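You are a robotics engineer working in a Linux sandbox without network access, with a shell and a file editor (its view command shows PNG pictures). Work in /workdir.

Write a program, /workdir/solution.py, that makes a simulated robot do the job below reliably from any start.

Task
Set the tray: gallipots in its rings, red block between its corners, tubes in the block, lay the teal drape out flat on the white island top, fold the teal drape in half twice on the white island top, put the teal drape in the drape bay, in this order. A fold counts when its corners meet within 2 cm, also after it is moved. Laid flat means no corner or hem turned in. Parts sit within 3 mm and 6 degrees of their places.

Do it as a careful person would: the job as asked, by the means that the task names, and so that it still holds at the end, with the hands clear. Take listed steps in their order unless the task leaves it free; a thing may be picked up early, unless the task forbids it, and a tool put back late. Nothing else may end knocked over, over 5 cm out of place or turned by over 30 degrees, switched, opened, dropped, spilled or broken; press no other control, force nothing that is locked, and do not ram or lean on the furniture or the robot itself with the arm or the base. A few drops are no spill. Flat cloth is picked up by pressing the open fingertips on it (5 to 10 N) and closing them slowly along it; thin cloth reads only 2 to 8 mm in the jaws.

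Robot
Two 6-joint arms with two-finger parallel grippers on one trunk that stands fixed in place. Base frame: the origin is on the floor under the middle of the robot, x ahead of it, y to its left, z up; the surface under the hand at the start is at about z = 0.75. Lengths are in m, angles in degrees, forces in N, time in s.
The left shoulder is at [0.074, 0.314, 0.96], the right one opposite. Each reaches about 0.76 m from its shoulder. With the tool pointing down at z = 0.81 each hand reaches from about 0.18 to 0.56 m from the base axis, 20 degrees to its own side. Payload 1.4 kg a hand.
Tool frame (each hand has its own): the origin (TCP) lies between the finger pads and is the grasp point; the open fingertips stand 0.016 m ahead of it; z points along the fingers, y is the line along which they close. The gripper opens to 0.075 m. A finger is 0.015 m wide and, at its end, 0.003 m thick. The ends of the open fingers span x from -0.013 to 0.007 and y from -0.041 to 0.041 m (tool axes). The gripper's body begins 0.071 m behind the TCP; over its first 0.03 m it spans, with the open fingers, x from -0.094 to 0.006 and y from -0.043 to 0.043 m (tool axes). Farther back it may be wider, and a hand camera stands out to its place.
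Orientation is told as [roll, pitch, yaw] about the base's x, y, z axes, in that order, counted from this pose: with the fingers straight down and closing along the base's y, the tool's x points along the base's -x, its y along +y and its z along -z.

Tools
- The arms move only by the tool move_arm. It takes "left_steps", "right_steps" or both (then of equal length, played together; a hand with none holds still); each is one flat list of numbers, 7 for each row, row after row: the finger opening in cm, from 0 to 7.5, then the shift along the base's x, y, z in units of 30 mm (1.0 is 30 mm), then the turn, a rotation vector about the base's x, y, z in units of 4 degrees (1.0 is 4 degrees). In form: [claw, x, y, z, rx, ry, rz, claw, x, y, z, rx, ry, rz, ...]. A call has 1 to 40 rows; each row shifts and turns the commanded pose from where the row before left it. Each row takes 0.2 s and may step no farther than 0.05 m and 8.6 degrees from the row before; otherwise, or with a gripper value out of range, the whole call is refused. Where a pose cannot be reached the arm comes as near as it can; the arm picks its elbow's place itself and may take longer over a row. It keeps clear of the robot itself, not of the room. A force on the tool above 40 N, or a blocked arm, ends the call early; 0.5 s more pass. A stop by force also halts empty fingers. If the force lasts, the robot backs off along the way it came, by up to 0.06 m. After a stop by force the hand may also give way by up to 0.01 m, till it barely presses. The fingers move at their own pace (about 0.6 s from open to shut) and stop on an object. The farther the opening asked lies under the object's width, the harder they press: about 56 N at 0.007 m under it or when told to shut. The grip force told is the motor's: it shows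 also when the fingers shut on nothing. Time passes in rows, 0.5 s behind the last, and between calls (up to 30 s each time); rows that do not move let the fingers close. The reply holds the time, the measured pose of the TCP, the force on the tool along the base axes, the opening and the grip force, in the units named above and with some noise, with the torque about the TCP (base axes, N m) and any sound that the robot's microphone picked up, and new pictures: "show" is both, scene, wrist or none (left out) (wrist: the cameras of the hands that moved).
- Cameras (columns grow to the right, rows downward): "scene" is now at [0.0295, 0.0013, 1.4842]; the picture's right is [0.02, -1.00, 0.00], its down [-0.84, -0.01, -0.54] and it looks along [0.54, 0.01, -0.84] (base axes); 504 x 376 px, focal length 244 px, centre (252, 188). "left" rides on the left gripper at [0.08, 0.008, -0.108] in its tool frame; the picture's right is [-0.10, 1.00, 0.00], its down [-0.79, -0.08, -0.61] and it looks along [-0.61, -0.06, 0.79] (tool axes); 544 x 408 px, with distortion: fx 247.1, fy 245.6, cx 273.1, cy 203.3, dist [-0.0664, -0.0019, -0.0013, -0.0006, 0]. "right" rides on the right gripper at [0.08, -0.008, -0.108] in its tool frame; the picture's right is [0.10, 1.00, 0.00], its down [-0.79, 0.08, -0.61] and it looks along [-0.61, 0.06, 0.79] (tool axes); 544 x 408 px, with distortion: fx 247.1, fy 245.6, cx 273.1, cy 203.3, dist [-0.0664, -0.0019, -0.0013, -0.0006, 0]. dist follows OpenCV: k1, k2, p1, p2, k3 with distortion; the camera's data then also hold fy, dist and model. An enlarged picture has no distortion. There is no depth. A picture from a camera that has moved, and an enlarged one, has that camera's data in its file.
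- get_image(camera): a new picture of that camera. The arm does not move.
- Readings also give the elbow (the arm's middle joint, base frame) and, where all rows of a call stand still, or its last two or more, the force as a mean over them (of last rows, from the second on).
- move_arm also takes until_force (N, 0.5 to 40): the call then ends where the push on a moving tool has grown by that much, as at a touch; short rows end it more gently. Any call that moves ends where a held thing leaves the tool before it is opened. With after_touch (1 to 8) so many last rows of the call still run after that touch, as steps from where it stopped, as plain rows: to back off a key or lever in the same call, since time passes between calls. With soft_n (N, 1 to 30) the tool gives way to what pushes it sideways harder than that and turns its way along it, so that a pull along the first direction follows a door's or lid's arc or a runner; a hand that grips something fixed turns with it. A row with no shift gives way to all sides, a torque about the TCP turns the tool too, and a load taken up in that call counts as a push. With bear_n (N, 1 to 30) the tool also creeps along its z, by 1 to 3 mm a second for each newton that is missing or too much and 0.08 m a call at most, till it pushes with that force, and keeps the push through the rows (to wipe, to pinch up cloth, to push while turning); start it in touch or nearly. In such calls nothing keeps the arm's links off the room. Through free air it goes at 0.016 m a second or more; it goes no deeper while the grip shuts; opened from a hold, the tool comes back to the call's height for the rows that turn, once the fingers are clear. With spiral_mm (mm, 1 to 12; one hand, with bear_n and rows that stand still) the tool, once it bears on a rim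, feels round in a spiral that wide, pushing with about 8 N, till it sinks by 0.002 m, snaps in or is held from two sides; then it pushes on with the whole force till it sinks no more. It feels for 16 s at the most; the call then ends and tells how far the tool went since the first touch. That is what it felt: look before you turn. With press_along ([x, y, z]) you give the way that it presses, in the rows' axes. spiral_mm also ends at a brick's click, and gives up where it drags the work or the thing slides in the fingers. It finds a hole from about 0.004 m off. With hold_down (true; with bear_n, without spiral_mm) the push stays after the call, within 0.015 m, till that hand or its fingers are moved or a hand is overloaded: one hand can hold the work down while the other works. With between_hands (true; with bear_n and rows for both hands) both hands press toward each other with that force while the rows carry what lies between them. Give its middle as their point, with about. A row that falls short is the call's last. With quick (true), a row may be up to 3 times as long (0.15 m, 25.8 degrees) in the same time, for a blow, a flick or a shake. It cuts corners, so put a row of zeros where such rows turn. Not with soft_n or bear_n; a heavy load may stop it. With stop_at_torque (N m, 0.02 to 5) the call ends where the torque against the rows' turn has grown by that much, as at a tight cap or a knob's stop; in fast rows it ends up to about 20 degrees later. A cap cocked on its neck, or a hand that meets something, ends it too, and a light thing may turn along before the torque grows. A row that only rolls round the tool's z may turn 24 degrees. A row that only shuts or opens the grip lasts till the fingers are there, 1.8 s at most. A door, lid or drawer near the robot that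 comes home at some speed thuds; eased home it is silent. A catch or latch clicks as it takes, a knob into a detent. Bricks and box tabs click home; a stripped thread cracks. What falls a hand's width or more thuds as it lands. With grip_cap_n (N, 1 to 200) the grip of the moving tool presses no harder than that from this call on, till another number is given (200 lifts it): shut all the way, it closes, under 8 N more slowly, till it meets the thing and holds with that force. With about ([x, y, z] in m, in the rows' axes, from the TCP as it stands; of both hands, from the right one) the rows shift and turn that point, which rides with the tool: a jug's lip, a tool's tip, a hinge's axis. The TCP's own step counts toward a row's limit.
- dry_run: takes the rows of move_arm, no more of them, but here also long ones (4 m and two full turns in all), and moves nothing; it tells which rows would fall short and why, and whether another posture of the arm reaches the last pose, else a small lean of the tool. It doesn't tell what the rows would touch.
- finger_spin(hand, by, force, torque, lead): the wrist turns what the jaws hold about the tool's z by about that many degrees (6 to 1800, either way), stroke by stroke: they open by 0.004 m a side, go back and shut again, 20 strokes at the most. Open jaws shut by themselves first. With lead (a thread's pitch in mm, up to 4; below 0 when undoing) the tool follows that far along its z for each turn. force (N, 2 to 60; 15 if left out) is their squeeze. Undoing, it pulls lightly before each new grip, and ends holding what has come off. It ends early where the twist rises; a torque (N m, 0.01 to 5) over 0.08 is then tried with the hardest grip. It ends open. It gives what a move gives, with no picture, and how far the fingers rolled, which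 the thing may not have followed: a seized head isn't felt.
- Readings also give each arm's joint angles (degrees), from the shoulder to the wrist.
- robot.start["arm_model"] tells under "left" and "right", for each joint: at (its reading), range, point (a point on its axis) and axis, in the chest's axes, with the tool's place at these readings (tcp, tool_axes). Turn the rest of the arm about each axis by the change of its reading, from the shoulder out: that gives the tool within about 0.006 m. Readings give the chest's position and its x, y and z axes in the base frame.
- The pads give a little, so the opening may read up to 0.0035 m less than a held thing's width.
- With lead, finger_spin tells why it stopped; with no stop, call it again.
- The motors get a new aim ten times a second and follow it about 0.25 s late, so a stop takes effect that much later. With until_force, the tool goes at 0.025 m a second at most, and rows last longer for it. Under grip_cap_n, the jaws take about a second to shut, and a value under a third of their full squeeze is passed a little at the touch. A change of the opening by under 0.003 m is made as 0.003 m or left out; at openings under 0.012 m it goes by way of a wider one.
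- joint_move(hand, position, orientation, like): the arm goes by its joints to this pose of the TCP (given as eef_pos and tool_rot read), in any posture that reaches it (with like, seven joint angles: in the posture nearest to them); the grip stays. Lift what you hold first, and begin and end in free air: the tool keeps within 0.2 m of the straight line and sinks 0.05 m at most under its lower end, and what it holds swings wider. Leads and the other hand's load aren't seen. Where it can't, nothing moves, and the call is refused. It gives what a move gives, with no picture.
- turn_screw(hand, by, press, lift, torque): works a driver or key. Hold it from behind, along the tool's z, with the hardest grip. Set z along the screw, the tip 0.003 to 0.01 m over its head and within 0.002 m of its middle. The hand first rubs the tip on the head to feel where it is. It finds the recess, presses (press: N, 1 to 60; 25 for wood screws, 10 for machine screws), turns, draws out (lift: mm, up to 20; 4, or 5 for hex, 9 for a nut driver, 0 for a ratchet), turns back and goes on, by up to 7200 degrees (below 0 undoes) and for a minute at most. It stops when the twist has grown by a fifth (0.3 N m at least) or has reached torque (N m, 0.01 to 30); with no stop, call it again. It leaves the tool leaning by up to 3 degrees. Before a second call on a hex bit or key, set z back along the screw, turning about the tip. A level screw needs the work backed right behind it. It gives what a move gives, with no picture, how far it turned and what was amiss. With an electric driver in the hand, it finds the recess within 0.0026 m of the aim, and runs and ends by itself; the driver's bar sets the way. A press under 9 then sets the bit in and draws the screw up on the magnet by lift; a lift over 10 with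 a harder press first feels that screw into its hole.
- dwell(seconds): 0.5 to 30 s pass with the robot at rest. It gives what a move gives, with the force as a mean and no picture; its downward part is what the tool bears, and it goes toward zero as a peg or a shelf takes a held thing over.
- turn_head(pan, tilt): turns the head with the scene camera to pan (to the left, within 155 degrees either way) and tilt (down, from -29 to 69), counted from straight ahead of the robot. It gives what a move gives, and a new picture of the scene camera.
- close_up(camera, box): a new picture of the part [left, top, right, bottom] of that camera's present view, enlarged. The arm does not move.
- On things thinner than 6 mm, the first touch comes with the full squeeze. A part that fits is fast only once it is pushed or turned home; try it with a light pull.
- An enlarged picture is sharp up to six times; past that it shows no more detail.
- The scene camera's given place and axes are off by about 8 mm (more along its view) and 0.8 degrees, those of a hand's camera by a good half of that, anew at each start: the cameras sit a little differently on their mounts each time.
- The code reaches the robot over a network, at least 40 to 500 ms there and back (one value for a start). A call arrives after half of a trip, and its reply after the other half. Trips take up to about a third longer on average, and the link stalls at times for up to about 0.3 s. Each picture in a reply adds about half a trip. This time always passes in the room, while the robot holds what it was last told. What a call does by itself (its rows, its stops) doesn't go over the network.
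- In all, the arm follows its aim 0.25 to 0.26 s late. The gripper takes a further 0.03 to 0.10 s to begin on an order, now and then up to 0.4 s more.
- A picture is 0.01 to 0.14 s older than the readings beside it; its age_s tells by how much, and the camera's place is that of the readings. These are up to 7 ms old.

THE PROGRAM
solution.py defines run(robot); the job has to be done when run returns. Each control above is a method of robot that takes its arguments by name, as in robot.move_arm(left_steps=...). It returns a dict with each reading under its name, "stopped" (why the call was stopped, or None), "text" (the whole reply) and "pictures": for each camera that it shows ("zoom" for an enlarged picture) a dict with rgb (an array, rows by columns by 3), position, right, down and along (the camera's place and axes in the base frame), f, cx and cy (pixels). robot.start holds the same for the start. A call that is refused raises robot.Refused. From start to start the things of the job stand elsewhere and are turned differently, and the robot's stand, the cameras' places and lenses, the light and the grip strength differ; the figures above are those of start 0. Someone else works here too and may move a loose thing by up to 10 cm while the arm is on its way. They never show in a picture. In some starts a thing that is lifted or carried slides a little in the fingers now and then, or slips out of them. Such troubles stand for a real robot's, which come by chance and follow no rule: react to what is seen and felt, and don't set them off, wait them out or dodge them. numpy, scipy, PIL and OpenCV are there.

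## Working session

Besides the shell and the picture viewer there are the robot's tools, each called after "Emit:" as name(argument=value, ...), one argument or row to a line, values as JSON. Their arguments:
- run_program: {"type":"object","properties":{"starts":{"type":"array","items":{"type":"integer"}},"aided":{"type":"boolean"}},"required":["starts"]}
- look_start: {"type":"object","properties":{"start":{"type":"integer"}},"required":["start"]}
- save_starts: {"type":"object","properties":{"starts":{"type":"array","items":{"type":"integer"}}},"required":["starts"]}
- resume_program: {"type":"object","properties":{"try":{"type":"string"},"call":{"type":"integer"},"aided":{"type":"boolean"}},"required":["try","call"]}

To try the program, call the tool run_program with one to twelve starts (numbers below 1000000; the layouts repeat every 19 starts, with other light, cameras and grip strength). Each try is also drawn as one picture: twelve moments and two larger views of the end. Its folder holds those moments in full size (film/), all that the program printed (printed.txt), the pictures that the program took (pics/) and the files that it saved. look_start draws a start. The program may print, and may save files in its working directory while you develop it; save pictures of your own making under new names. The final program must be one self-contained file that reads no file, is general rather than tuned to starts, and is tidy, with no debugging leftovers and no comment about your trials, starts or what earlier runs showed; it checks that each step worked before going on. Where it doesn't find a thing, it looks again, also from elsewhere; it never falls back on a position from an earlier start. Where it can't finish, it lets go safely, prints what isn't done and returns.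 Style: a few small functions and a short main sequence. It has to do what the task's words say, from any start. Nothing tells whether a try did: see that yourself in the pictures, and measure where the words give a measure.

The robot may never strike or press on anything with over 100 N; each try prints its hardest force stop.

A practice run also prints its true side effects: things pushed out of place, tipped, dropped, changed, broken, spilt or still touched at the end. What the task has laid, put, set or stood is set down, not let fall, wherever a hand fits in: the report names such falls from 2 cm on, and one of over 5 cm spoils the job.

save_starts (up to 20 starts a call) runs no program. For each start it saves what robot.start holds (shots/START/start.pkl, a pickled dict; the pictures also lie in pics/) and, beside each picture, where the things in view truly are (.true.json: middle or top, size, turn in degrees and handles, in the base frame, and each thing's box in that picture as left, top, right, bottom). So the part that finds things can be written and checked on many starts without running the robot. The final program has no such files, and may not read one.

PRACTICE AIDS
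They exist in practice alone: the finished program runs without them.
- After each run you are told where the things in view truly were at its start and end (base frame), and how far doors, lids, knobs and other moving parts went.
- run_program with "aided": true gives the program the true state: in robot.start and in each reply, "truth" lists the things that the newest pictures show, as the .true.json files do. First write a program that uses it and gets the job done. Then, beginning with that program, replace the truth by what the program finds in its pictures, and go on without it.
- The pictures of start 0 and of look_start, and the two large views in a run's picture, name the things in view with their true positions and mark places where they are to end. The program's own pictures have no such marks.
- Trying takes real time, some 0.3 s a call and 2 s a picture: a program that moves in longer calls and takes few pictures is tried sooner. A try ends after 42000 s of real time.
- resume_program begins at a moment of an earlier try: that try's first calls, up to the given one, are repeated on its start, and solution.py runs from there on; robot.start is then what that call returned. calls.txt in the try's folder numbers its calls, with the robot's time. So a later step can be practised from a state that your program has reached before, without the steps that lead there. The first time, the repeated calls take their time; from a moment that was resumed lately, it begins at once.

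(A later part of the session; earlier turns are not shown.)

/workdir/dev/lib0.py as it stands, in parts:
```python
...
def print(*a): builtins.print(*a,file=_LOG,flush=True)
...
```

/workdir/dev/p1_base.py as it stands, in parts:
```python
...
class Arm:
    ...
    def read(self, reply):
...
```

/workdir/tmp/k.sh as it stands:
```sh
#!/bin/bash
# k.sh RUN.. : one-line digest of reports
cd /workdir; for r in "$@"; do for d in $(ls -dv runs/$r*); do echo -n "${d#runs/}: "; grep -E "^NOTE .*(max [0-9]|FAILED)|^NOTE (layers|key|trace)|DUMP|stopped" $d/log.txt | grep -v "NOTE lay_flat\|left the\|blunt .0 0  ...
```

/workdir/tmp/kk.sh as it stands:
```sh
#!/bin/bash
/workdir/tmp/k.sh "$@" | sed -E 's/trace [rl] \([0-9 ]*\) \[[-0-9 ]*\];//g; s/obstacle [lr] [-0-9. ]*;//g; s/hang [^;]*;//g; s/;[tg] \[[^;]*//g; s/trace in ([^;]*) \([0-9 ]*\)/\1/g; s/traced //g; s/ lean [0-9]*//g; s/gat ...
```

Emit:
run_program(
  starts=[138,139,140,141,142,143,144,145,146,147,148,149],
)

```text
start 138: the program ran to its end; ended at 708 s after 445 calls; force stops 0; side effects: none; picture: runs/137_start138/film.png
truly, at the start (base frame, m): steel gallipot middle [0.297, 0.436, 0.765], turned -108.0 degrees; steel gallipot middle [0.391, 0.409, 0.765], turned -100.0 degrees; red tube block middle [0.505, 0.425, 0.764], turned -90.0 degrees; flushing tube middle [0.578, 0.427, 0.794], turned -68.0 degrees; flushing tube middle [0.619, 0.443, 0.794], turned -68.0 degrees; teal drape middle [0.461, -0.187, 0.756], its own corners [[0.399, -0.021, 0.751], [0.286, -0.355, 0.751], [0.508, -0.327, 0.751], [0.617, -0.009, 0.751]], 48% lying open; white island top top [0.525, -0.115, 0.75], turned -90.0 degrees; drape bay top [0.536, 0.23, 0.754], turned -90.0 degrees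; transfer tray middle [0.478, 0.23, 0.76], turned -90.0 degrees; island labels drawer middle [0.41, 0.165, 0.617], slid to 0.0 (shut 0.0, open 0.361)
truly, at the end (base frame, m): steel gallipot middle [0.35, 0.318, 0.769], turned -137.0 degrees; steel gallipot middle [0.35, 0.247, 0.769], turned -117.0 degrees; red tube block middle [0.35, 0.156, 0.768], turned -91.0 degrees; flushing tube middle [0.35, 0.14, 0.799], turned -126.0 degrees; flushing tube middle [0.35, 0.171, 0.799], turned -129.0 degrees; teal drape middle [0.543, 0.236, 0.76], its own corners [[0.636, 0.141, 0.757], [0.633, 0.138, 0.758], [0.625, 0.136, 0.761], [0.633, 0.142, 0.755]], 25% lying open; white island top top [0.525, -0.115, 0.75], turned -90.0 degrees; drape bay top [0.536, 0.23, 0.754], turned -90.0 degrees; yellow carry incubator lid middle [0.379, -0.855, 0.913], turned to -0.0 degrees (shut 0.0, open 95.0); yellow carry incubator middle [0.39, -0.855, 0.838], turned 90.0 degrees; island denuding drawer middle [0.41, -0.445, 0.617], slid to 0.0 (shut 0.0, open 0.361); yellow carry incubator power switch middle [0.522, -0.793, 0.807], turned to -11.0 degrees (shut -11.0, open 11.0); yellow carry incubator latch middle [0.497, -0.855, 0.933], turned to 0.0 degrees (shut 0.0, open 90.0)
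truly, parts that move: island labels drawer slides from 0 (shut) to 361 (open) mm: 0 at the start, 0 to 0 on the way, 0 at the end; island denuding drawer slides from 0 (shut) to 361 (open) mm: 0 at the start, 0 to 0 on the way, 0 at the end; yellow carry incubator lid turns from 0 (shut) to 95 (open) degrees: -0 at the start, -0 to -0 on the way, -0 at the end; island tissue drawer slides from 0 (shut) to 361 (open) mm: 0 at the start, 0 to 0 on the way, 0 at the end; yellow carry incubator latch turns from 0 (shut) to 90 (open) degrees: 0 at the start, 0 to 0 on the way, 0 at the end; island fourth cable flap turns from 0 (shut) to 95 (open) degrees: -0 at the start, -0 to -0 on the way, -0 at the end; island blocks drawer slides from 0 (shut) to 361 (open) mm: 0 at the start, 0 to 0 on the way, 0 at the end; yellow carry incubator power switch turns from -11 (shut) to 11 (open) degrees: -11 at the start, -11 to -11 on the way, -11 at the end

start 139: the program ran to its end; ended at 722 s after 421 calls; force stops 0; side effects: none; picture: runs/137_start139/film.png
truly, at the start (base frame, m): steel gallipot middle [0.335, 0.45, 0.765], turned -66.0 degrees; steel gallipot middle [0.407, 0.444, 0.765], turned -100.0 degrees; red tube block middle [0.478, 0.443, 0.764], turned -91.0 degrees; flushing tube middle [0.542, 0.437, 0.794], turned -93.0 degrees; flushing tube middle [0.586, 0.435, 0.794], turned -93.0 degrees; teal drape middle [0.432, -0.176, 0.756], its own corners [[0.348, -0.021, 0.751], [0.283, -0.368, 0.751], [0.497, -0.309, 0.751], [0.562, 0.022, 0.751]], 48% lying open; white island top top [0.525, -0.115, 0.75], turned -90.0 degrees; drape bay top [0.536, 0.23, 0.754], turned -90.0 degrees; transfer tray middle [0.478, 0.23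, 0.76], turned -90.0 degrees; island labels drawer middle [0.41, 0.165, 0.617], slid to 0.0 (shut 0.0, open 0.361); white tube stand middle [0.564, 0.436, 0.763], turned -93.0 degrees
truly, at the end (base frame, m): steel gallipot middle [0.351, 0.248, 0.769], turned -95.0 degrees; steel gallipot middle [0.35, 0.318, 0.769], turned -123.0 degrees; red tube block middle [0.35, 0.156, 0.768], turned -91.0 degrees; flushing tube middle [0.35, 0.14, 0.799], turned -159.0 degrees; flushing tube middle [0.35, 0.172, 0.799], turned -154.0 degrees; teal drape middle [0.529, 0.234, 0.76], its own corners [[0.603, 0.124, 0.756], [0.609, 0.128, 0.756], [0.598, 0.126, 0.76], [0.605, 0.128, 0.755]], 25% lying open; white island top top [0.525, -0.115, 0.75], turned -90.0 degrees; drape bay top [0.536, 0.23, 0.754], turned -90.0 degrees; yellow carry incubator lid middle [0.379, -0.855, 0.913], turned to -0.0 degrees (shut 0.0, open 95.0); island denuding drawer middle [0.41, -0.445, 0.617], slid to 0.0 (shut 0.0, open 0.361); yellow carry incubator middle [0.39, -0.855, 0.838], turned 90.0 degrees; white tube stand middle [0.561, 0.436, 0.763], turned -92.0 degrees
truly, parts that move: island labels drawer slides from 0 (shut) to 361 (open) mm: 0 at the start, 0 to 0 on the way, 0 at the end; island denuding drawer slides from 0 (shut) to 361 (open) mm: 0 at the start, 0 to 0 on the way, 0 at the end; yellow carry incubator lid turns from 0 (shut) to 95 (open) degrees: -0 at the start, -0 to -0 on the way, -0 at the end; island tissue drawer slides from 0 (shut) to 361 (open) mm: 0 at the start, 0 to 0 on the way, 0 at the end; island blocks drawer slides from 0 (shut) to 361 (open) mm: 0 at the start, 0 to 0 on the way, 0 at the end; island fourth cable flap turns from 0 (shut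) to 95 (open) degrees: -0 at the start, -0 to -0 on the way, -0 at the end; island third cable flap turns from 0 (shut) to 95 (open) degrees: -0 at the start, -0 to -0 on the way, -0 at the end

start 140: the program ran to its end; ended at 1014 s after 506 calls; force stops 0; side effects: none; picture: runs/137_start140/film.png
truly, at the start (base frame, m): steel gallipot middle [0.292, 0.447, 0.765], turned -98.0 degrees; steel gallipot middle [0.354, 0.402, 0.765], turned -90.0 degrees; red tube block middle [0.469, 0.431, 0.764], turned -92.0 degrees; flushing tube middle [0.595, 0.449, 0.794], turned -102.0 degrees; flushing tube middle [0.638, 0.44, 0.794], turned -102.0 degrees; teal drape middle [0.428, -0.198, 0.756], its own corners [[0.322, -0.057, 0.751], [0.308, -0.41, 0.751], [0.512, -0.32, 0.751], [0.527, 0.017, 0.751]], 47% lying open; white island top top [0.525, -0.115, 0.75], turned -90.0 degrees; drape bay top [0.536, 0.23, 0.754], turned -90.0 degrees; transfer tray middle [0.478, 0.23, 0.76], turned -90.0 degrees; island labels drawer middle [0.41, 0.165, 0.617], slid to 0.0 (shut 0.0, open 0.361)
truly, at the end (base frame, m): steel gallipot middle [0.349, 0.318, 0.769], turned -131.0 degrees; steel gallipot middle [0.349, 0.248, 0.769], turned -109.0 degrees; red tube block middle [0.35, 0.156, 0.768], turned -90.0 degrees; flushing tube middle [0.35, 0.14, 0.799], turned -169.0 degrees; flushing tube middle [0.35, 0.172, 0.799], turned -165.0 degrees; teal drape middle [0.54, 0.229, 0.759], its own corners [[0.618, 0.129, 0.757], [0.623, 0.12, 0.756], [0.616, 0.126, 0.761], [0.616, 0.131, 0.755]], 27% lying open; white island top top [0.525, -0.115, 0.75], turned -90.0 degrees; drape bay top [0.536, 0.23, 0.754], turned -90.0 degrees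; yellow carry incubator lid middle [0.379, -0.855, 0.913], turned to -0.0 degrees (shut 0.0, open 95.0); island denuding drawer middle [0.41, -0.445, 0.617], slid to 0.0 (shut 0.0, open 0.361); yellow carry incubator middle [0.39, -0.855, 0.838], turned 90.0 degrees
truly, parts that move: island labels drawer slides from 0 (shut) to 361 (open) mm: 0 at the start, 0 to 0 on the way, 0 at the end; island denuding drawer slides from 0 (shut) to 361 (open) mm: 0 at the start, 0 to 0 on the way, 0 at the end; yellow carry incubator lid turns from 0 (shut) to 95 (open) degrees: -0 at the start, -0 to -0 on the way, -0 at the end; island tissue drawer slides from 0 (shut) to 361 (open) mm: 0 at the start, 0 to 0 on the way, 0 at the end; island blocks drawer slides from 0 (shut) to 361 (open) mm: 0 at the start, 0 to 0 on the way, 0 at the end; island fourth cable flap turns from 0 (shut) to 95 (open) degrees: -0 at the start, -0 to -0 on the way, -0 at the end; island third cable flap turns from 0 (shut) to 95 (open) degrees: -0 at the start, -0 to -0 on the way, -0 at the end

start 141: the program ran to its end; ended at 758 s after 404 calls; force stops 0; side effects: none; picture: runs/137_start141/film.png
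truly, at the start (base frame, m): steel gallipot middle [0.248, 0.361, 0.765], turned -91.0 degrees; steel gallipot middle [0.371, 0.371, 0.765], turned -70.0 degrees; red tube block middle [0.494, 0.393, 0.764], turned -120.0 degrees; flushing tube middle [0.58, 0.377, 0.794], turned -67.0 degrees; flushing tube middle [0.621, 0.395, 0.794], turned -67.0 degrees; teal drape middle [0.418, -0.247, 0.756], its own corners [[0.322, -0.099, 0.751], [0.283, -0.45, 0.751], [0.492, -0.375, 0.751], [0.533, -0.041, 0.751]], 48% lying open; white island top top [0.475, -0.165, 0.75], turned -90.0 degrees; drape bay top [0.486, 0.18, 0.754], turned -90.0 degrees; transfer tray middle [0.428, 0.18, 0.76], turned -90.0 degrees; island labels drawer middle [0.36, 0.115, 0.617], slid to 0.0 (shut 0.0, open 0.361)
truly, at the end (base frame, m): steel gallipot middle [0.299, 0.198, 0.769], turned -107.0 degrees; steel gallipot middle [0.299, 0.268, 0.769], turned -82.0 degrees; red tube block middle [0.3, 0.105, 0.768], turned -91.0 degrees; flushing tube middle [0.298, 0.087, 0.799], turned -126.0 degrees; flushing tube middle [0.3, 0.121, 0.799], turned -128.0 degrees; teal drape middle [0.49, 0.195, 0.76], its own corners [[0.583, 0.101, 0.757], [0.584, 0.103, 0.758], [0.576, 0.1, 0.76], [0.579, 0.096, 0.755]], 26% lying open; white island top top [0.475, -0.165, 0.75], turned -90.0 degrees; drape bay top [0.486, 0.18, 0.754], turned -90.0 degrees; island denuding drawer middle [0.36, -0.495, 0.617], slid to 0.0 (shut 0.0, open 0.361); yellow carry incubator lid middle [0.329, -0.905, 0.913], turned to -0.0 degrees (shut 0.0, open 95.0); yellow carry incubator middle [0.34, -0.905, 0.838], turned 90.0 degrees
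truly, parts that move: island labels drawer slides from 0 (shut) to 361 (open) mm: 0 at the start, 0 to 0 on the way, 0 at the end; island denuding drawer slides from 0 (shut) to 361 (open) mm: 0 at the start, 0 to 0 on the way, 0 at the end; yellow carry incubator lid turns from 0 (shut) to 95 (open) degrees: -0 at the start, -0 to -0 on the way, -0 at the end; island tissue drawer slides from 0 (shut) to 361 (open) mm: 0 at the start, 0 to 0 on the way, 0 at the end; island blocks drawer slides from 0 (shut) to 361 (open) mm: 0 at the start, 0 to 0 on the way, 0 at the end; island fourth cable flap turns from 0 (shut) to 95 (open) degrees: -0 at the start, -0 to -0 on the way, -0 at the end; island third cable flap turns from 0 (shut) to 95 (open) degrees: -0 at the start, -0 to -0 on the way, -0 at the end

start 142: the program ran to its end; ended at 734 s after 438 calls; force stops 0; side effects: none; picture: runs/137_start142/film.png
truly, at the start (base frame, m): steel gallipot middle [0.295, 0.306, 0.765], turned -78.0 degrees; steel gallipot middle [0.361, 0.283, 0.765], turned -91.0 degrees; red tube block middle [0.435, 0.279, 0.764], turned -99.0 degrees; flushing tube middle [0.529, 0.255, 0.794], turned -75.0 degrees; flushing tube middle [0.571, 0.266, 0.794], turned -75.0 degrees; teal drape middle [0.462, -0.344, 0.756], its own corners [[0.314, -0.248, 0.751], [0.423, -0.584, 0.751], [0.583, -0.43, 0.751], [0.482, -0.108, 0.751]], 48% lying open; white island top top [0.475, -0.265, 0.75], turned -90.0 degrees; drape bay top [0.486, 0.08, 0.754], turned -90.0 degrees; transfer tray middle [0.428, 0.08, 0.76], turned -90.0 degrees; island labels drawer middle [0.36, 0.015, 0.617], slid to 0.0 (shut 0.0, open 0.361); white tube stand middle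 [0.55, 0.261, 0.763], turned -75.0 degrees
truly, at the end (base frame, m): steel gallipot middle [0.3, 0.169, 0.769], turned -81.0 degrees; steel gallipot middle [0.301, 0.098, 0.769], turned -88.0 degrees; red tube block middle [0.3, 0.004, 0.768], turned -91.0 degrees; flushing tube middle [0.3, -0.011, 0.799], turned -124.0 degrees; flushing tube middle [0.301, 0.021, 0.799], turned -125.0 degrees; teal drape middle [0.483, 0.089, 0.759], its own corners [[0.566, -0.013, 0.756], [0.568, -0.015, 0.757], [0.559, -0.015, 0.76], [0.563, -0.015, 0.755]], 25% lying open; white island top top [0.475, -0.265, 0.75], turned -90.0 degrees; drape bay top [0.486, 0.08, 0.754], turned -90.0 degrees; island denuding drawer middle [0.36, -0.595, 0.617], slid to 0.0 (shut 0.0, open 0.361)
truly, parts that move: island labels drawer slides from 0 (shut) to 361 (open) mm: 0 at the start, 0 to 0 on the way, 0 at the end; island denuding drawer slides from 0 (shut) to 361 (open) mm: 0 at the start, 0 to 0 on the way, 0 at the end; island tissue drawer slides from 0 (shut) to 361 (open) mm: 0 at the start, 0 to 0 on the way, 0 at the end; island third cable flap turns from 0 (shut) to 95 (open) degrees: -0 at the start, -0 to -0 on the way, -0 at the end; island blocks drawer slides from 0 (shut) to 361 (open) mm: 0 at the start, 0 to 0 on the way, 0 at the end; island fourth cable flap turns from 0 (shut) to 95 (open) degrees: -0 at the start, -0 to -0 on the way, -0 at the end

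start 143: the program ran to its end; ended at 711 s after 476 calls; force stops 0; side effects: none; picture: runs/137_start143/film.png
truly, at the start (base frame, m): steel gallipot middle [0.323, 0.312, 0.765], turned 144.0 degrees; steel gallipot middle [0.421, 0.3, 0.765], turned -82.0 degrees; red tube block middle [0.497, 0.337, 0.764], turned -100.0 degrees; flushing tube middle [0.571, 0.342, 0.794], turned -99.0 degrees; flushing tube middle [0.615, 0.335, 0.794], turned -99.0 degrees; teal drape middle [0.485, -0.261, 0.756], its own corners [[0.338, -0.164, 0.751], [0.444, -0.501, 0.751], [0.605, -0.347, 0.751], [0.507, -0.026, 0.751]], 47% lying open; white island top top [0.525, -0.215, 0.75], turned -90.0 degrees; drape bay top [0.536, 0.13, 0.754], turned -90.0 degrees; transfer tray middle [0.478, 0.13, 0.76], turned -90.0 degrees; island labels drawer middle [0.41, 0.065, 0.617], slid to 0.0 (shut 0.0, open 0.361); white tube stand middle [0.593, 0.339, 0.763], turned -99.0 degrees
truly, at the end (base frame, m): steel gallipot middle [0.349, 0.148, 0.769], turned 141.0 degrees; steel gallipot middle [0.35, 0.218, 0.769], turned -80.0 degrees; red tube block middle [0.35, 0.055, 0.768], turned -91.0 degrees; flushing tube middle [0.35, 0.04, 0.799], turned -159.0 degrees; flushing tube middle [0.35, 0.071, 0.799], turned -153.0 degrees; teal drape middle [0.535, 0.126, 0.76], its own corners [[0.6, 0.017, 0.756], [0.607, 0.005, 0.755], [0.597, 0.01, 0.762], [0.596, 0.023, 0.755]], 26% lying open; white island top top [0.525, -0.215, 0.75], turned -90.0 degrees; drape bay top [0.536, 0.13, 0.754], turned -90.0 degrees; island denuding drawer middle [0.41, -0.545, 0.617], slid to 0.0 (shut 0.0, open 0.361)
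truly, parts that move: island labels drawer slides from 0 (shut) to 361 (open) mm: 0 at the start, 0 to 0 on the way, 0 at the end; island denuding drawer slides from 0 (shut) to 361 (open) mm: 0 at the start, 0 to 0 on the way, 0 at the end; island tissue drawer slides from 0 (shut) to 361 (open) mm: 0 at the start, 0 to 0 on the way, 0 at the end; island blocks drawer slides from 0 (shut) to 361 (open) mm: 0 at the start, 0 to 0 on the way, 0 at the end; island third cable flap turns from 0 (shut) to 95 (open) degrees: -0 at the start, -0 to -0 on the way, -0 at the end; island fourth cable flap turns from 0 (shut) to 95 (open) degrees: -0 at the start, -0 to -0 on the way, -0 at the end

start 144: the program ran to its end; ended at 669 s after 446 calls; force stops 0; side effects: none; picture: runs/137_start144/film.png
truly, at the start (base frame, m): steel gallipot middle [0.26, 0.421, 0.765], turned 161.0 degrees; steel gallipot middle [0.35, 0.411, 0.765], turned -94.0 degrees; red tube block middle [0.465, 0.419, 0.764], turned 109.0 degrees; flushing tube middle [0.581, 0.422, 0.794], turned -111.0 degrees; flushing tube middle [0.623, 0.407, 0.794], turned -111.0 degrees; teal drape middle [0.469, -0.171, 0.756], its own corners [[0.376, -0.021, 0.751], [0.332, -0.371, 0.751], [0.543, -0.3, 0.751], [0.587, 0.035, 0.751]], 47% lying open; white island top top [0.475, -0.115, 0.75], turned -90.0 degrees; drape bay top [0.486, 0.23, 0.754], turned -90.0 degrees; transfer tray middle [0.428, 0.23, 0.76], turned -90.0 degrees; white tube stand middle [0.602, 0.414, 0.763], turned -111.0 degrees; island labels drawer middle [0.36, 0.165, 0.617], slid to 0.0 (shut 0.0, open 0.361)
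truly, at the end (base frame, m): steel gallipot middle [0.3, 0.318, 0.77], turned 132.0 degrees; steel gallipot middle [0.3, 0.248, 0.769], turned -115.0 degrees; red tube block middle [0.3, 0.156, 0.768], turned 90.0 degrees; flushing tube middle [0.3, 0.14, 0.799], turned -171.0 degrees; flushing tube middle [0.3, 0.172, 0.799], turned -169.0 degrees; teal drape middle [0.483, 0.236, 0.76], its own corners [[0.559, 0.129, 0.762], [0.577, 0.144, 0.756], [0.562, 0.139, 0.761], [0.568, 0.136, 0.755]], 26% lying open; white island top top [0.475, -0.115, 0.75], turned -90.0 degrees; drape bay top [0.486, 0.23, 0.754], turned -90.0 degrees; yellow carry incubator lid middle [0.329, -0.855, 0.913], turned to -0.0 degrees (shut 0.0, open 95.0); island denuding drawer middle [0.36, -0.445, 0.617], slid to 0.0 (shut 0.0, open 0.361); yellow carry incubator middle [0.34, -0.855, 0.838], turned 90.0 degrees; yellow carry incubator power switch middle [0.472, -0.793, 0.807], turned to -11.0 degrees (shut -11.0, open 11.0); yellow carry incubator latch middle [0.447, -0.855, 0.933], turned to 0.0 degrees (shut 0.0, open 90.0); transfer tray middle [0.428, 0.23, 0.76], turned -90.0 degrees
truly, parts that move: island labels drawer slides from 0 (shut) to 361 (open) mm: 0 at the start, 0 to 0 on the way, 0 at the end; island denuding drawer slides from 0 (shut) to 361 (open) mm: 0 at the start, 0 to 0 on the way, 0 at the end; yellow carry incubator lid turns from 0 (shut) to 95 (open) degrees: -0 at the start, -0 to -0 on the way, -0 at the end; yellow carry incubator latch turns from 0 (shut) to 90 (open) degrees: 0 at the start, 0 to 0 on the way, 0 at the end; island tissue drawer slides from 0 (shut) to 361 (open) mm: 0 at the start, 0 to 0 on the way, 0 at the end; island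 fourth cable flap turns from 0 (shut) to 95 (open) degrees: -0 at the start, -0 to -0 on the way, -0 at the end; island blocks drawer slides from 0 (shut) to 361 (open) mm: 0 at the start, 0 to 0 on the way, 0 at the end; island third cable flap turns from 0 (shut) to 95 (open) degrees: -0 at the start, -0 to -0 on the way, -0 at the end

start 145: the program ran to its end; ended at 656 s after 441 calls; force stops 0; side effects: none; picture: runs/137_start145/film.png
truly, at the start (base frame, m): steel gallipot middle [0.283, 0.428, 0.765], turned 62.0 degrees; steel gallipot middle [0.395, 0.436, 0.765], turned -93.0 degrees; red tube block middle [0.462, 0.448, 0.764], turned -90.0 degrees; flushing tube middle [0.583, 0.406, 0.794], turned -89.0 degrees; flushing tube middle [0.627, 0.407, 0.794], turned -89.0 degrees; teal drape middle [0.436, -0.18, 0.756], its own corners [[0.328, -0.041, 0.751], [0.319, -0.394, 0.751], [0.522, -0.301, 0.751], [0.532, 0.036, 0.751]], 48% lying open; white island top top [0.475, -0.115, 0.75], turned -90.0 degrees; drape bay top [0.486, 0.23, 0.754], turned -90.0 degrees; transfer tray middle [0.428, 0.23, 0.76], turned -90.0 degrees; island labels drawer middle [0.36, 0.165, 0.617], slid to 0.0 (shut 0.0, open 0.361)
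truly, at the end (base frame, m): steel gallipot middle [0.3, 0.248, 0.769], turned 30.0 degrees; steel gallipot middle [0.3, 0.318, 0.769], turned -114.0 degrees; red tube block middle [0.299, 0.156, 0.768], turned -91.0 degrees; flushing tube middle [0.3, 0.14, 0.799], turned -146.0 degrees; flushing tube middle [0.299, 0.172, 0.799], turned -147.0 degrees; teal drape middle [0.483, 0.238, 0.759], its own corners [[0.566, 0.133, 0.76], [0.56, 0.152, 0.758], [0.558, 0.138, 0.774], [0.563, 0.132, 0.755]], 26% lying open; white island top top [0.475, -0.115, 0.75], turned -90.0 degrees; drape bay top [0.486, 0.23, 0.754], turned -90.0 degrees; yellow carry incubator lid middle [0.329, -0.855, 0.913], turned to -0.0 degrees (shut 0.0, open 95.0); island denuding drawer middle [0.36, -0.445, 0.617], slid to 0.0 (shut 0.0, open 0.361); yellow carry incubator middle [0.34, -0.855, 0.838], turned 90.0 degrees; transfer tray middle [0.428, 0.23, 0.76], turned -90.0 degrees; yellow carry incubator power switch middle [0.472, -0.793, 0.807], turned to -11.0 degrees (shut -11.0, open 11.0); yellow carry incubator latch middle [0.447, -0.855, 0.933], turned to 0.0 degrees (shut 0.0, open 90.0)
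truly, parts that move: island labels drawer slides from 0 (shut) to 361 (open) mm: 0 at the start, 0 to 0 on the way, 0 at the end; island denuding drawer slides from 0 (shut) to 361 (open) mm: 0 at the start, 0 to 0 on the way, 0 at the end; yellow carry incubator lid turns from 0 (shut) to 95 (open) degrees: -0 at the start, -0 to -0 on the way, -0 at the end; yellow carry incubator latch turns from 0 (shut) to 90 (open) degrees: 0 at the start, 0 to 0 on the way, 0 at the end; island tissue drawer slides from 0 (shut) to 361 (open) mm: 0 at the start, 0 to 0 on the way, 0 at the end; island fourth cable flap turns from 0 (shut) to 95 (open) degrees: -0 at the start, -0 to -0 on the way, -0 at the end; island blocks drawer slides from 0 (shut) to 361 (open) mm: 0 at the start, 0 to 0 on the way, 0 at the end; island third cable flap turns from 0 (shut) to 95 (open) degrees: -0 at the start, -0 to -0 on the way, -0 at the end

start 146: the program ran to its end; ended at 704 s after 457 calls; force stops 0; side effects: none; picture: runs/137_start146/film.png
truly, at the start (base frame, m): steel gallipot middle [0.247, 0.454, 0.765], turned 100.0 degrees; steel gallipot middle [0.361, 0.408, 0.765], turned -108.0 degrees; red tube block middle [0.432, 0.428, 0.764], turned -86.0 degrees; flushing tube middle [0.516, 0.416, 0.794], turned -62.0 degrees; flushing tube middle [0.555, 0.437, 0.794], turned -62.0 degrees; teal drape middle [0.36, -0.146, 0.756], its own corners [[0.237, -0.018, 0.751], [0.267, -0.37, 0.751], [0.458, -0.257, 0.751], [0.432, 0.08, 0.751]], 47% lying open; white island top top [0.475, -0.115, 0.75], turned -90.0 degrees; drape bay top [0.486, 0.23, 0.754], turned -90.0 degrees; transfer tray middle [0.428, 0.23, 0.76], turned -90.0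 degrees; island labels drawer middle [0.36, 0.165, 0.617], slid to 0.0 (shut 0.0, open 0.361); white tube stand middle [0.535, 0.427, 0.763], turned -62.0 degrees
truly, at the end (base frame, m): steel gallipot middle [0.299, 0.318, 0.769], turned 62.0 degrees; steel gallipot middle [0.3, 0.248, 0.769], turned -126.0 degrees; red tube block middle [0.301, 0.156, 0.768], turned -91.0 degrees; flushing tube middle [0.298, 0.138, 0.799], turned -125.0 degrees; flushing tube middle [0.301, 0.171, 0.799], turned -125.0 degrees; teal drape middle [0.488, 0.225, 0.759], its own corners [[0.566, 0.119, 0.756], [0.568, 0.118, 0.757], [0.557, 0.119, 0.76], [0.568, 0.128, 0.755]], 26% lying open; white island top top [0.475, -0.115, 0.75], turned -90.0 degrees; drape bay top [0.486, 0.23, 0.754], turned -90.0 degrees; yellow carry incubator lid middle [0.329, -0.855, 0.913], turned to -0.0 degrees (shut 0.0, open 95.0); island denuding drawer middle [0.36, -0.445, 0.617], slid to 0.0 (shut 0.0, open 0.361); yellow carry incubator middle [0.34, -0.855, 0.838], turned 90.0 degrees; yellow carry incubator power switch middle [0.472, -0.793, 0.807], turned to -11.0 degrees (shut -11.0, open 11.0); yellow carry incubator latch middle [0.447, -0.855, 0.933], turned to 0.0 degrees (shut 0.0, open 90.0); white tube stand middle [0.534, 0.427, 0.763], turned -63.0 degrees; transfer tray middle [0.428, 0.23, 0.76], turned -90.0 degrees
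truly, parts that move: island labels drawer slides from 0 (shut) to 361 (open) mm: 0 at the start, 0 to 0 on the way, 0 at the end; yellow carry incubator lid turns from 0 (shut) to 95 (open) degrees: -0 at the start, -0 to -0 on the way, -0 at the end; island denuding drawer slides from 0 (shut) to 361 (open) mm: 0 at the start, 0 to 0 on the way, 0 at the end; yellow carry incubator latch turns from 0 (shut) to 90 (open) degrees: 0 at the start, 0 to 0 on the way, 0 at the end; island blocks drawer slides from 0 (shut) to 361 (open) mm: 0 at the start, 0 to 0 on the way, 0 at the end; island fourth cable flap turns from 0 (shut) to 95 (open) degrees: -0 at the start, -0 to -0 on the way, -0 at the end; island third cable flap turns from 0 (shut) to 95 (open) degrees: -0 at the start, -0 to -0 on the way, -0 at the end; yellow carry incubator power switch turns from -11 (shut) to 11 (open) degrees: -11 at the start, -11 to -11 on the way, -11 at the end

start 147: the program ran to its end; ended at 717 s after 438 calls; force stops 0; side effects: none; picture: runs/137_start147/film.png
truly, at the start (base frame, m): steel gallipot middle [0.297, 0.261, 0.765], turned -72.0 degrees; steel gallipot middle [0.381, 0.255, 0.765], turned 105.0 degrees; red tube block middle [0.491, 0.275, 0.764], turned -83.0 degrees; flushing tube middle [0.564, 0.294, 0.794], turned -93.0 degrees; flushing tube middle [0.608, 0.292, 0.794], turned -93.0 degrees; teal drape middle [0.379, -0.332, 0.756], its own corners [[0.26, -0.202, 0.751], [0.279, -0.554, 0.751], [0.473, -0.445, 0.751], [0.458, -0.109, 0.751]], 47% lying open; white island top top [0.475, -0.265, 0.75], turned -90.0 degrees; drape bay top [0.486, 0.08, 0.754], turned -90.0 degrees; transfer tray middle [0.428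, 0.08, 0.76], turned -90.0 degrees; island labels drawer middle [0.36, 0.015, 0.617], slid to 0.0 (shut 0.0, open 0.361); white tube stand middle [0.586, 0.293, 0.763], turned -93.0 degrees
truly, at the end (base frame, m): steel gallipot middle [0.301, 0.098, 0.769], turned -62.0 degrees; steel gallipot middle [0.299, 0.168, 0.769], turned 113.0 degrees; red tube block middle [0.3, 0.005, 0.768], turned -90.0 degrees; flushing tube middle [0.3, -0.01, 0.799], turned -146.0 degrees; flushing tube middle [0.3, 0.021, 0.799], turned -146.0 degrees; teal drape middle [0.483, 0.086, 0.759], its own corners [[0.562, -0.02, 0.757], [0.567, -0.015, 0.757], [0.556, -0.021, 0.761], [0.566, -0.016, 0.755]], 25% lying open; white island top top [0.475, -0.265, 0.75], turned -90.0 degrees; drape bay top [0.486, 0.08, 0.754], turned -90.0 degrees; island denuding drawer middle [0.36, -0.595, 0.617], slid to 0.0 (shut 0.0, open 0.361)
truly, parts that move: island labels drawer slides from 0 (shut) to 361 (open) mm: 0 at the start, 0 to 0 on the way, 0 at the end; island denuding drawer slides from 0 (shut) to 361 (open) mm: 0 at the start, 0 to 0 on the way, 0 at the end; island tissue drawer slides from 0 (shut) to 361 (open) mm: 0 at the start, 0 to 0 on the way, 0 at the end; island blocks drawer slides from 0 (shut) to 361 (open) mm: 0 at the start, 0 to 0 on the way, 0 at the end; island fourth cable flap turns from 0 (shut) to 95 (open) degrees: -0 at the start, -0 to -0 on the way, -0 at the end; island third cable flap turns from 0 (shut) to 95 (open) degrees: -0 at the start, -0 to -0 on the way, -0 at the end

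start 148: the program ran to its end; ended at 684 s after 425 calls; force stops 0; side effects: none; picture: runs/137_start148/film.png
truly, at the start (base frame, m): steel gallipot middle [0.284, 0.257, 0.765], turned -91.0 degrees; steel gallipot middle [0.36, 0.287, 0.765], turned 32.0 degrees; red tube block middle [0.437, 0.266, 0.764], turned -104.0 degrees; flushing tube middle [0.498, 0.283, 0.794], turned -99.0 degrees; flushing tube middle [0.542, 0.276, 0.794], turned -99.0 degrees; teal drape middle [0.414, -0.339, 0.756], its own corners [[0.265, -0.245, 0.751], [0.379, -0.579, 0.751], [0.537, -0.422, 0.751], [0.43, -0.102, 0.751]], 48% lying open; white island top top [0.475, -0.265, 0.75], turned -90.0 degrees; drape bay top [0.486, 0.08, 0.754], turned -90.0 degrees; transfer tray middle [0.428, 0.08, 0.76], turned -90.0 degrees; island labels drawer middle [0.36, 0.015, 0.617], slid to 0.0 (shut 0.0, open 0.361); white tube stand middle [0.52, 0.279, 0.763], turned -99.0 degrees
truly, at the end (base frame, m): steel gallipot middle [0.299, 0.098, 0.769], turned -80.0 degrees; steel gallipot middle [0.299, 0.169, 0.769], turned 35.0 degrees; red tube block middle [0.301, 0.006, 0.768], turned -91.0 degrees; flushing tube middle [0.301, -0.01, 0.799], turned -139.0 degrees; flushing tube middle [0.301, 0.022, 0.799], turned -147.0 degrees; teal drape middle [0.485, 0.089, 0.76], its own corners [[0.567, -0.014, 0.757], [0.573, 0.001, 0.758], [0.561, -0.018, 0.758], [0.562, -0.018, 0.755]], 25% lying open; white island top top [0.475, -0.265, 0.75], turned -90.0 degrees; drape bay top [0.486, 0.08, 0.754], turned -90.0 degrees; island denuding drawer middle [0.36, -0.595, 0.617], slid to 0.0 (shut 0.0, open 0.361); white tube stand middle [0.52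, 0.279, 0.763], turned -99.0 degrees
truly, parts that move: island labels drawer slides from 0 (shut) to 361 (open) mm: 0 at the start, 0 to 0 on the way, 0 at the end; island denuding drawer slides from 0 (shut) to 361 (open) mm: 0 at the start, 0 to 0 on the way, 0 at the end; island tissue drawer slides from 0 (shut) to 361 (open) mm: 0 at the start, 0 to 0 on the way, 0 at the end; island blocks drawer slides from 0 (shut) to 361 (open) mm: 0 at the start, 0 to 0 on the way, 0 at the end; island third cable flap turns from 0 (shut) to 95 (open) degrees: -0 at the start, -0 to -0 on the way, -0 at the end; island fourth cable flap turns from 0 (shut) to 95 (open) degrees: -0 at the start, -0 to -0 on the way, -0 at the end

start 149: the program ran to its end; ended at 745 s after 457 calls; force stops 0; side effects: none; picture: runs/137_start149/film.png
truly, at the start (base frame, m): steel gallipot middle [0.262, 0.363, 0.765], turned -61.0 degrees; steel gallipot middle [0.371, 0.385, 0.765], turned -90.0 degrees; red tube block middle [0.444, 0.384, 0.764], turned -98.0 degrees; flushing tube middle [0.533, 0.353, 0.794], turned -83.0 degrees; flushing tube middle [0.577, 0.358, 0.794], turned -83.0 degrees; teal drape middle [0.407, -0.274, 0.756], its own corners [[0.333, -0.114, 0.751], [0.246, -0.456, 0.751], [0.464, -0.411, 0.751], [0.549, -0.084, 0.751]], 48% lying open; white island top top [0.475, -0.165, 0.75], turned -90.0 degrees; drape bay top [0.486, 0.18, 0.754], turned -90.0 degrees; transfer tray middle [0.428, 0.18, 0.76], turned -90.0 degrees; island labels drawer middle [0.36, 0.115, 0.617], slid to 0.0 (shut 0.0, open 0.361)
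truly, at the end (base frame, m): steel gallipot middle [0.299, 0.198, 0.769], turned -75.0 degrees; steel gallipot middle [0.3, 0.268, 0.77], turned -104.0 degrees; red tube block middle [0.299, 0.106, 0.768], turned -89.0 degrees; flushing tube middle [0.3, 0.09, 0.799], turned -141.0 degrees; flushing tube middle [0.299, 0.122, 0.799], turned -140.0 degrees; teal drape middle [0.477, 0.174, 0.759], its own corners [[0.539, 0.066, 0.756], [0.554, 0.055, 0.755], [0.543, 0.057, 0.759], [0.532, 0.065, 0.755]], 27% lying open; white island top top [0.475, -0.165, 0.75], turned -90.0 degrees; drape bay top [0.486, 0.18, 0.754], turned -90.0 degrees; island denuding drawer middle [0.36, -0.495, 0.617], slid to 0.0 (shut 0.0, open 0.361); yellow carry incubator lid middle [0.329, -0.905, 0.913], turned to -0.0 degrees (shut 0.0, open 95.0); yellow carry incubator middle [0.34, -0.905, 0.838], turned 90.0 degrees; yellow carry incubator power switch middle [0.472, -0.843, 0.807], turned to -11.0 degrees (shut -11.0, open 11.0); yellow carry incubator latch middle [0.447, -0.905, 0.933], turned to 0.0 degrees (shut 0.0, open 90.0)
truly, parts that move: island labels drawer slides from 0 (shut) to 361 (open) mm: 0 at the start, 0 to 0 on the way, 0 at the end; island denuding drawer slides from 0 (shut) to 361 (open) mm: 0 at the start, 0 to 0 on the way, 0 at the end; yellow carry incubator lid turns from 0 (shut) to 95 (open) degrees: -0 at the start, -0 to -0 on the way, -0 at the end; island tissue drawer slides from 0 (shut) to 361 (open) mm: 0 at the start, 0 to 0 on the way, 0 at the end; island fourth cable flap turns from 0 (shut) to 95 (open) degrees: -0 at the start, -0 to -0 on the way, -0 at the end; island blocks drawer slides from 0 (shut) to 361 (open) mm: 0 at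 the start, 0 to 0 on the way, 0 at the end; island third cable flap turns from 0 (shut) to 95 (open) degrees: -0 at the start, -0 to -0 on the way, -0 at the end; yellow carry incubator power switch turns from -11 (shut) to 11 (open) degrees: -11 at the start, -11 to -11 on the way, -11 at the end
```

```bash
cd /workdir && cat > tmp/fin.py <<'E'
# final corner sets of unaided tries (mm)
F={
138:[[636,141,757],[633,138,758],[625,136,761],[633,142,755]],
139:[[603,124,756],[609,128,756],[598,126,760],[605,128,755]],
140:[[618,129,757],[623,120,756],[616,126,761],[616,131,755]],
141:[[583,101,757],[584,103,758],[576,100,760],[579,96,755]],
142:[[566,-13,756],[568,-15,757],[559,-15,760],[563,-15,755]],
143:[[600,17,756],[607,5,755],[597,10,762],[596,23,755]],
144:[[559,129,762],[577,144,756],[562,139,761],[568,136,755]],
145:[[566,133,760],[560,152,758],[558,138,774],[563,132,755]],
146:[[566,119,756],[568,118,757],[557,119,760],[568,128,755]],
147:[[562,-20,757],[567,-15,757],[556,-21,761],[566,-16,755]],
148:[[567,-14,757],[573,1,758],[561,-18,758],[562,-18,755]],
149:[[539,66,756],[554,55,755],[543,57,759],[532,65,755]],
}
import numpy as np,sys
exec(open('/workdir/tmp/fin_more.py').read())
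for k,c in F.items():
    if k<int(sys.argv[1]): continue
    c=np.array(c,float); d=lambda i,j:round(np.linalg.norm(c[i]-c[j]))
    print(k,'AD',d(0,3),'BC',d(1,2),'| AB',d(0,1),'DC',d(2,3),'| AC',d(0,2),'BD',d(1,3),' A-D',(c[0]-c[3])[:2],'B-C',(c[1]-c[2])[:2],'C-D',(c[2]-c[3])[:2])
E
touch tmp/fin_more.py; python3 tmp/fin.py 138; tmp/kk.sh 137; cat runs/137_*/printed.txt
```

```text
138 AD 4 BC 9 | AB 4 DC 12 | AC 13 BD 5  A-D [ 3. -1.] B-C [8. 2.] C-D [-8. -6.]
139 AD 5 BC 12 | AB 7 DC 9 | AC 7 BD 4  A-D [-2. -4.] B-C [11.  2.] C-D [-7. -2.]
140 AD 3 BC 10 | AB 10 DC 8 | AC 5 BD 13  A-D [ 2. -2.] B-C [ 7. -6.] C-D [ 0. -5.]
141 AD 7 BC 9 | AB 2 DC 7 | AC 8 BD 9  A-D [4. 5.] B-C [8. 3.] C-D [-3.  4.]
142 AD 4 BC 9 | AB 3 DC 6 | AC 8 BD 5  A-D [3. 2.] B-C [9. 0.] C-D [-4.  0.]
143 AD 7 BC 13 | AB 14 DC 15 | AC 10 BD 21  A-D [ 4. -6.] B-C [10. -5.] C-D [  1. -13.]
144 AD 13 BC 17 | AB 24 DC 9 | AC 10 BD 12  A-D [-9. -7.] B-C [15.  5.] C-D [-6.  3.]
145 AD 6 BC 21 | AB 20 DC 21 | AC 17 BD 20  A-D [3. 1.] B-C [ 2. 14.] C-D [-5.  6.]
146 AD 9 BC 11 | AB 2 DC 15 | AC 10 BD 10  A-D [-2. -9.] B-C [11. -1.] C-D [-11.  -9.]
147 AD 6 BC 13 | AB 7 DC 13 | AC 7 BD 2  A-D [-4. -4.] B-C [11.  6.] C-D [-10.  -5.]
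148 AD 7 BC 22 | AB 16 DC 3 | AC 7 BD 22  A-D [5. 4.] B-C [12. 19.] C-D [-1.  0.]
149 AD 7 BC 12 | AB 19 DC 14 | AC 10 BD 24  A-D [7. 1.] B-C [11. -2.] C-D [11. -8.]
137_138: V 0;@57;@88;@119;@158;@199;@200;@235;lip 178;@283;@295;G 31 [12. 11.];[162 46 26];hem -6;r 27;[149 52 42];hem 7;l 24;home [6 -2 -2];home [4 -1 2];home [4 -1 -1];@394;G 27 [ 9. 11.];bay [-83 -98,107 121];@445;
137_139: V 0;@50;@81;@111;@150;@197;@198;@226;lip 254;@267;@279;G 31 [ 7. 14.];[173 30 26];hem 9;clearance 0.028;r 24;[150 58 42];hem -1;l 24;home [4 1 -1];home [1 1 -2];@374;G 41 [14. 14.];bay [-109 -103,109 124];@421;
137_140: V 0;@55;@88;@132;@162;@208;@209;@238;@272;@284;G 26 [ 6. 14.];[165 39 26];hem 5;r 26;[138 35 42];hem 12;l 18;missed;[137 45 42];hem 6;missed;RETRY the drapes corner could not be taken between the fingers;draw 13;G 22 [ 8. 16.];[179 37 26];hem -4;r 26;[134 48 42];hem 8;l 24;home [4 -5 -2];home [2 -2 3];@459;G 3 [12. 11.];bay [-88 -108,118 114];@506;
137_141: V 0;@53;@82;@114;@153;@189;@190;@223;@257;@269;G 24 [ 9. 10.];[169 38 26];hem -1;r 24;[157 50 42];hem 4;l 24;home [10 0 -1];home [0 -1 0];@359;G 42 [11. 10.];bay [-85 -92,104 137];@404;
137_142: V 0;@53;@82;@120;@179;@220;@221;@250;@286;@298;G 21 [10. 9.];[183 40 26];hem 1;r 24;[154 46 42];hem 12;l 24;home [6 -1 0];home [1 0 0];@389;G 42 [15. 18.];bay [-102 -95,99 118];@438;
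137_143: V 0;@53;nudge;@92;@183;@216;@250;@251;@282;@318;@330;G 32 [ 8. 10.];[174 41 26];hem -5;r 25;[135 48 42];hem 12;l 23;home [4 -5 -2];home [3 -3 -1];home [-1 -4 0];@424;G 32 [15. 14.];bay [-101 -126,123 116];@476;
137_144: V 0;@53;@91;@125;@180;@220;@221;@254;lip 98;@298;@310;G 32 [10. 14.];[167 34 26];hem 3;r 26;[145 57 42];hem 4;l 22;home [6 1 -2];home [2 1 1];@397;G 51 [12. 15.];bay [-90 -100,111 126];@446;
137_145: V 0;@51;nudge;@91;@127;@177;@224;@225;@257;@291;@303;G 27 [ 9. 10.];[166 46 26];hem 1;r 27;[151 50 42];hem 16;l 23;home [6 2 1];home [1 0 0];@394;G 47 [12. 13.];bay [-101 -97,99 123];@441;
137_146: V 0;nudge;@60;@99;nudge;nudge;@145;@182;@222;@223;@262;lip 199;@304;@316;G 22 [ 7. 12.];[171 47 26];hem 7;r 25;[143 45 42];hem 17;clearance 0.025;l 25;home [7 0 1];home [1 0 1];@406;G 22 [11. 11.];bay [-98 -109,124 113];@457;
137_147: V 0;@52;@87;@119;@157;@199;@200;@241;@277;@289;G 23 [10. 14.];[177 46 26];hem -21;missed;[178 45 26];hem -18;r 26;[160 54 42];hem 0;l 26;home [1 -1 -4];@390;G 5 [12. 16.];bay [-100 -100,110 117];@438;
137_148: V 0;@52;@89;@118;@155;@197;@198;@227;@263;@275;G 32 [15. 15.];[185 43 26];hem -12;missed;[188 40 26];hem -8;r 23;[167 45 42];hem 2;l 26;home [-1 -3 -5];home [1 4 1];home [0 1 0];@380;G 29 [13. 14.];bay [-94 -97,100 117];@425;
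137_149: V 0;@56;@93;@123;@162;@212;@213;@250;lip 169;@292;@304;G 26 [11. 13.];[175 52 26];hem -3;r 26;[123 26 42];hem 14;missed;[120 26 42];hem 17;l 26;home [7 -12 -4];home [0 -6 -1];home [-1 -5 0];@408;G 22 [14. 12.];bay [-113 -125,114 120];@457;
```

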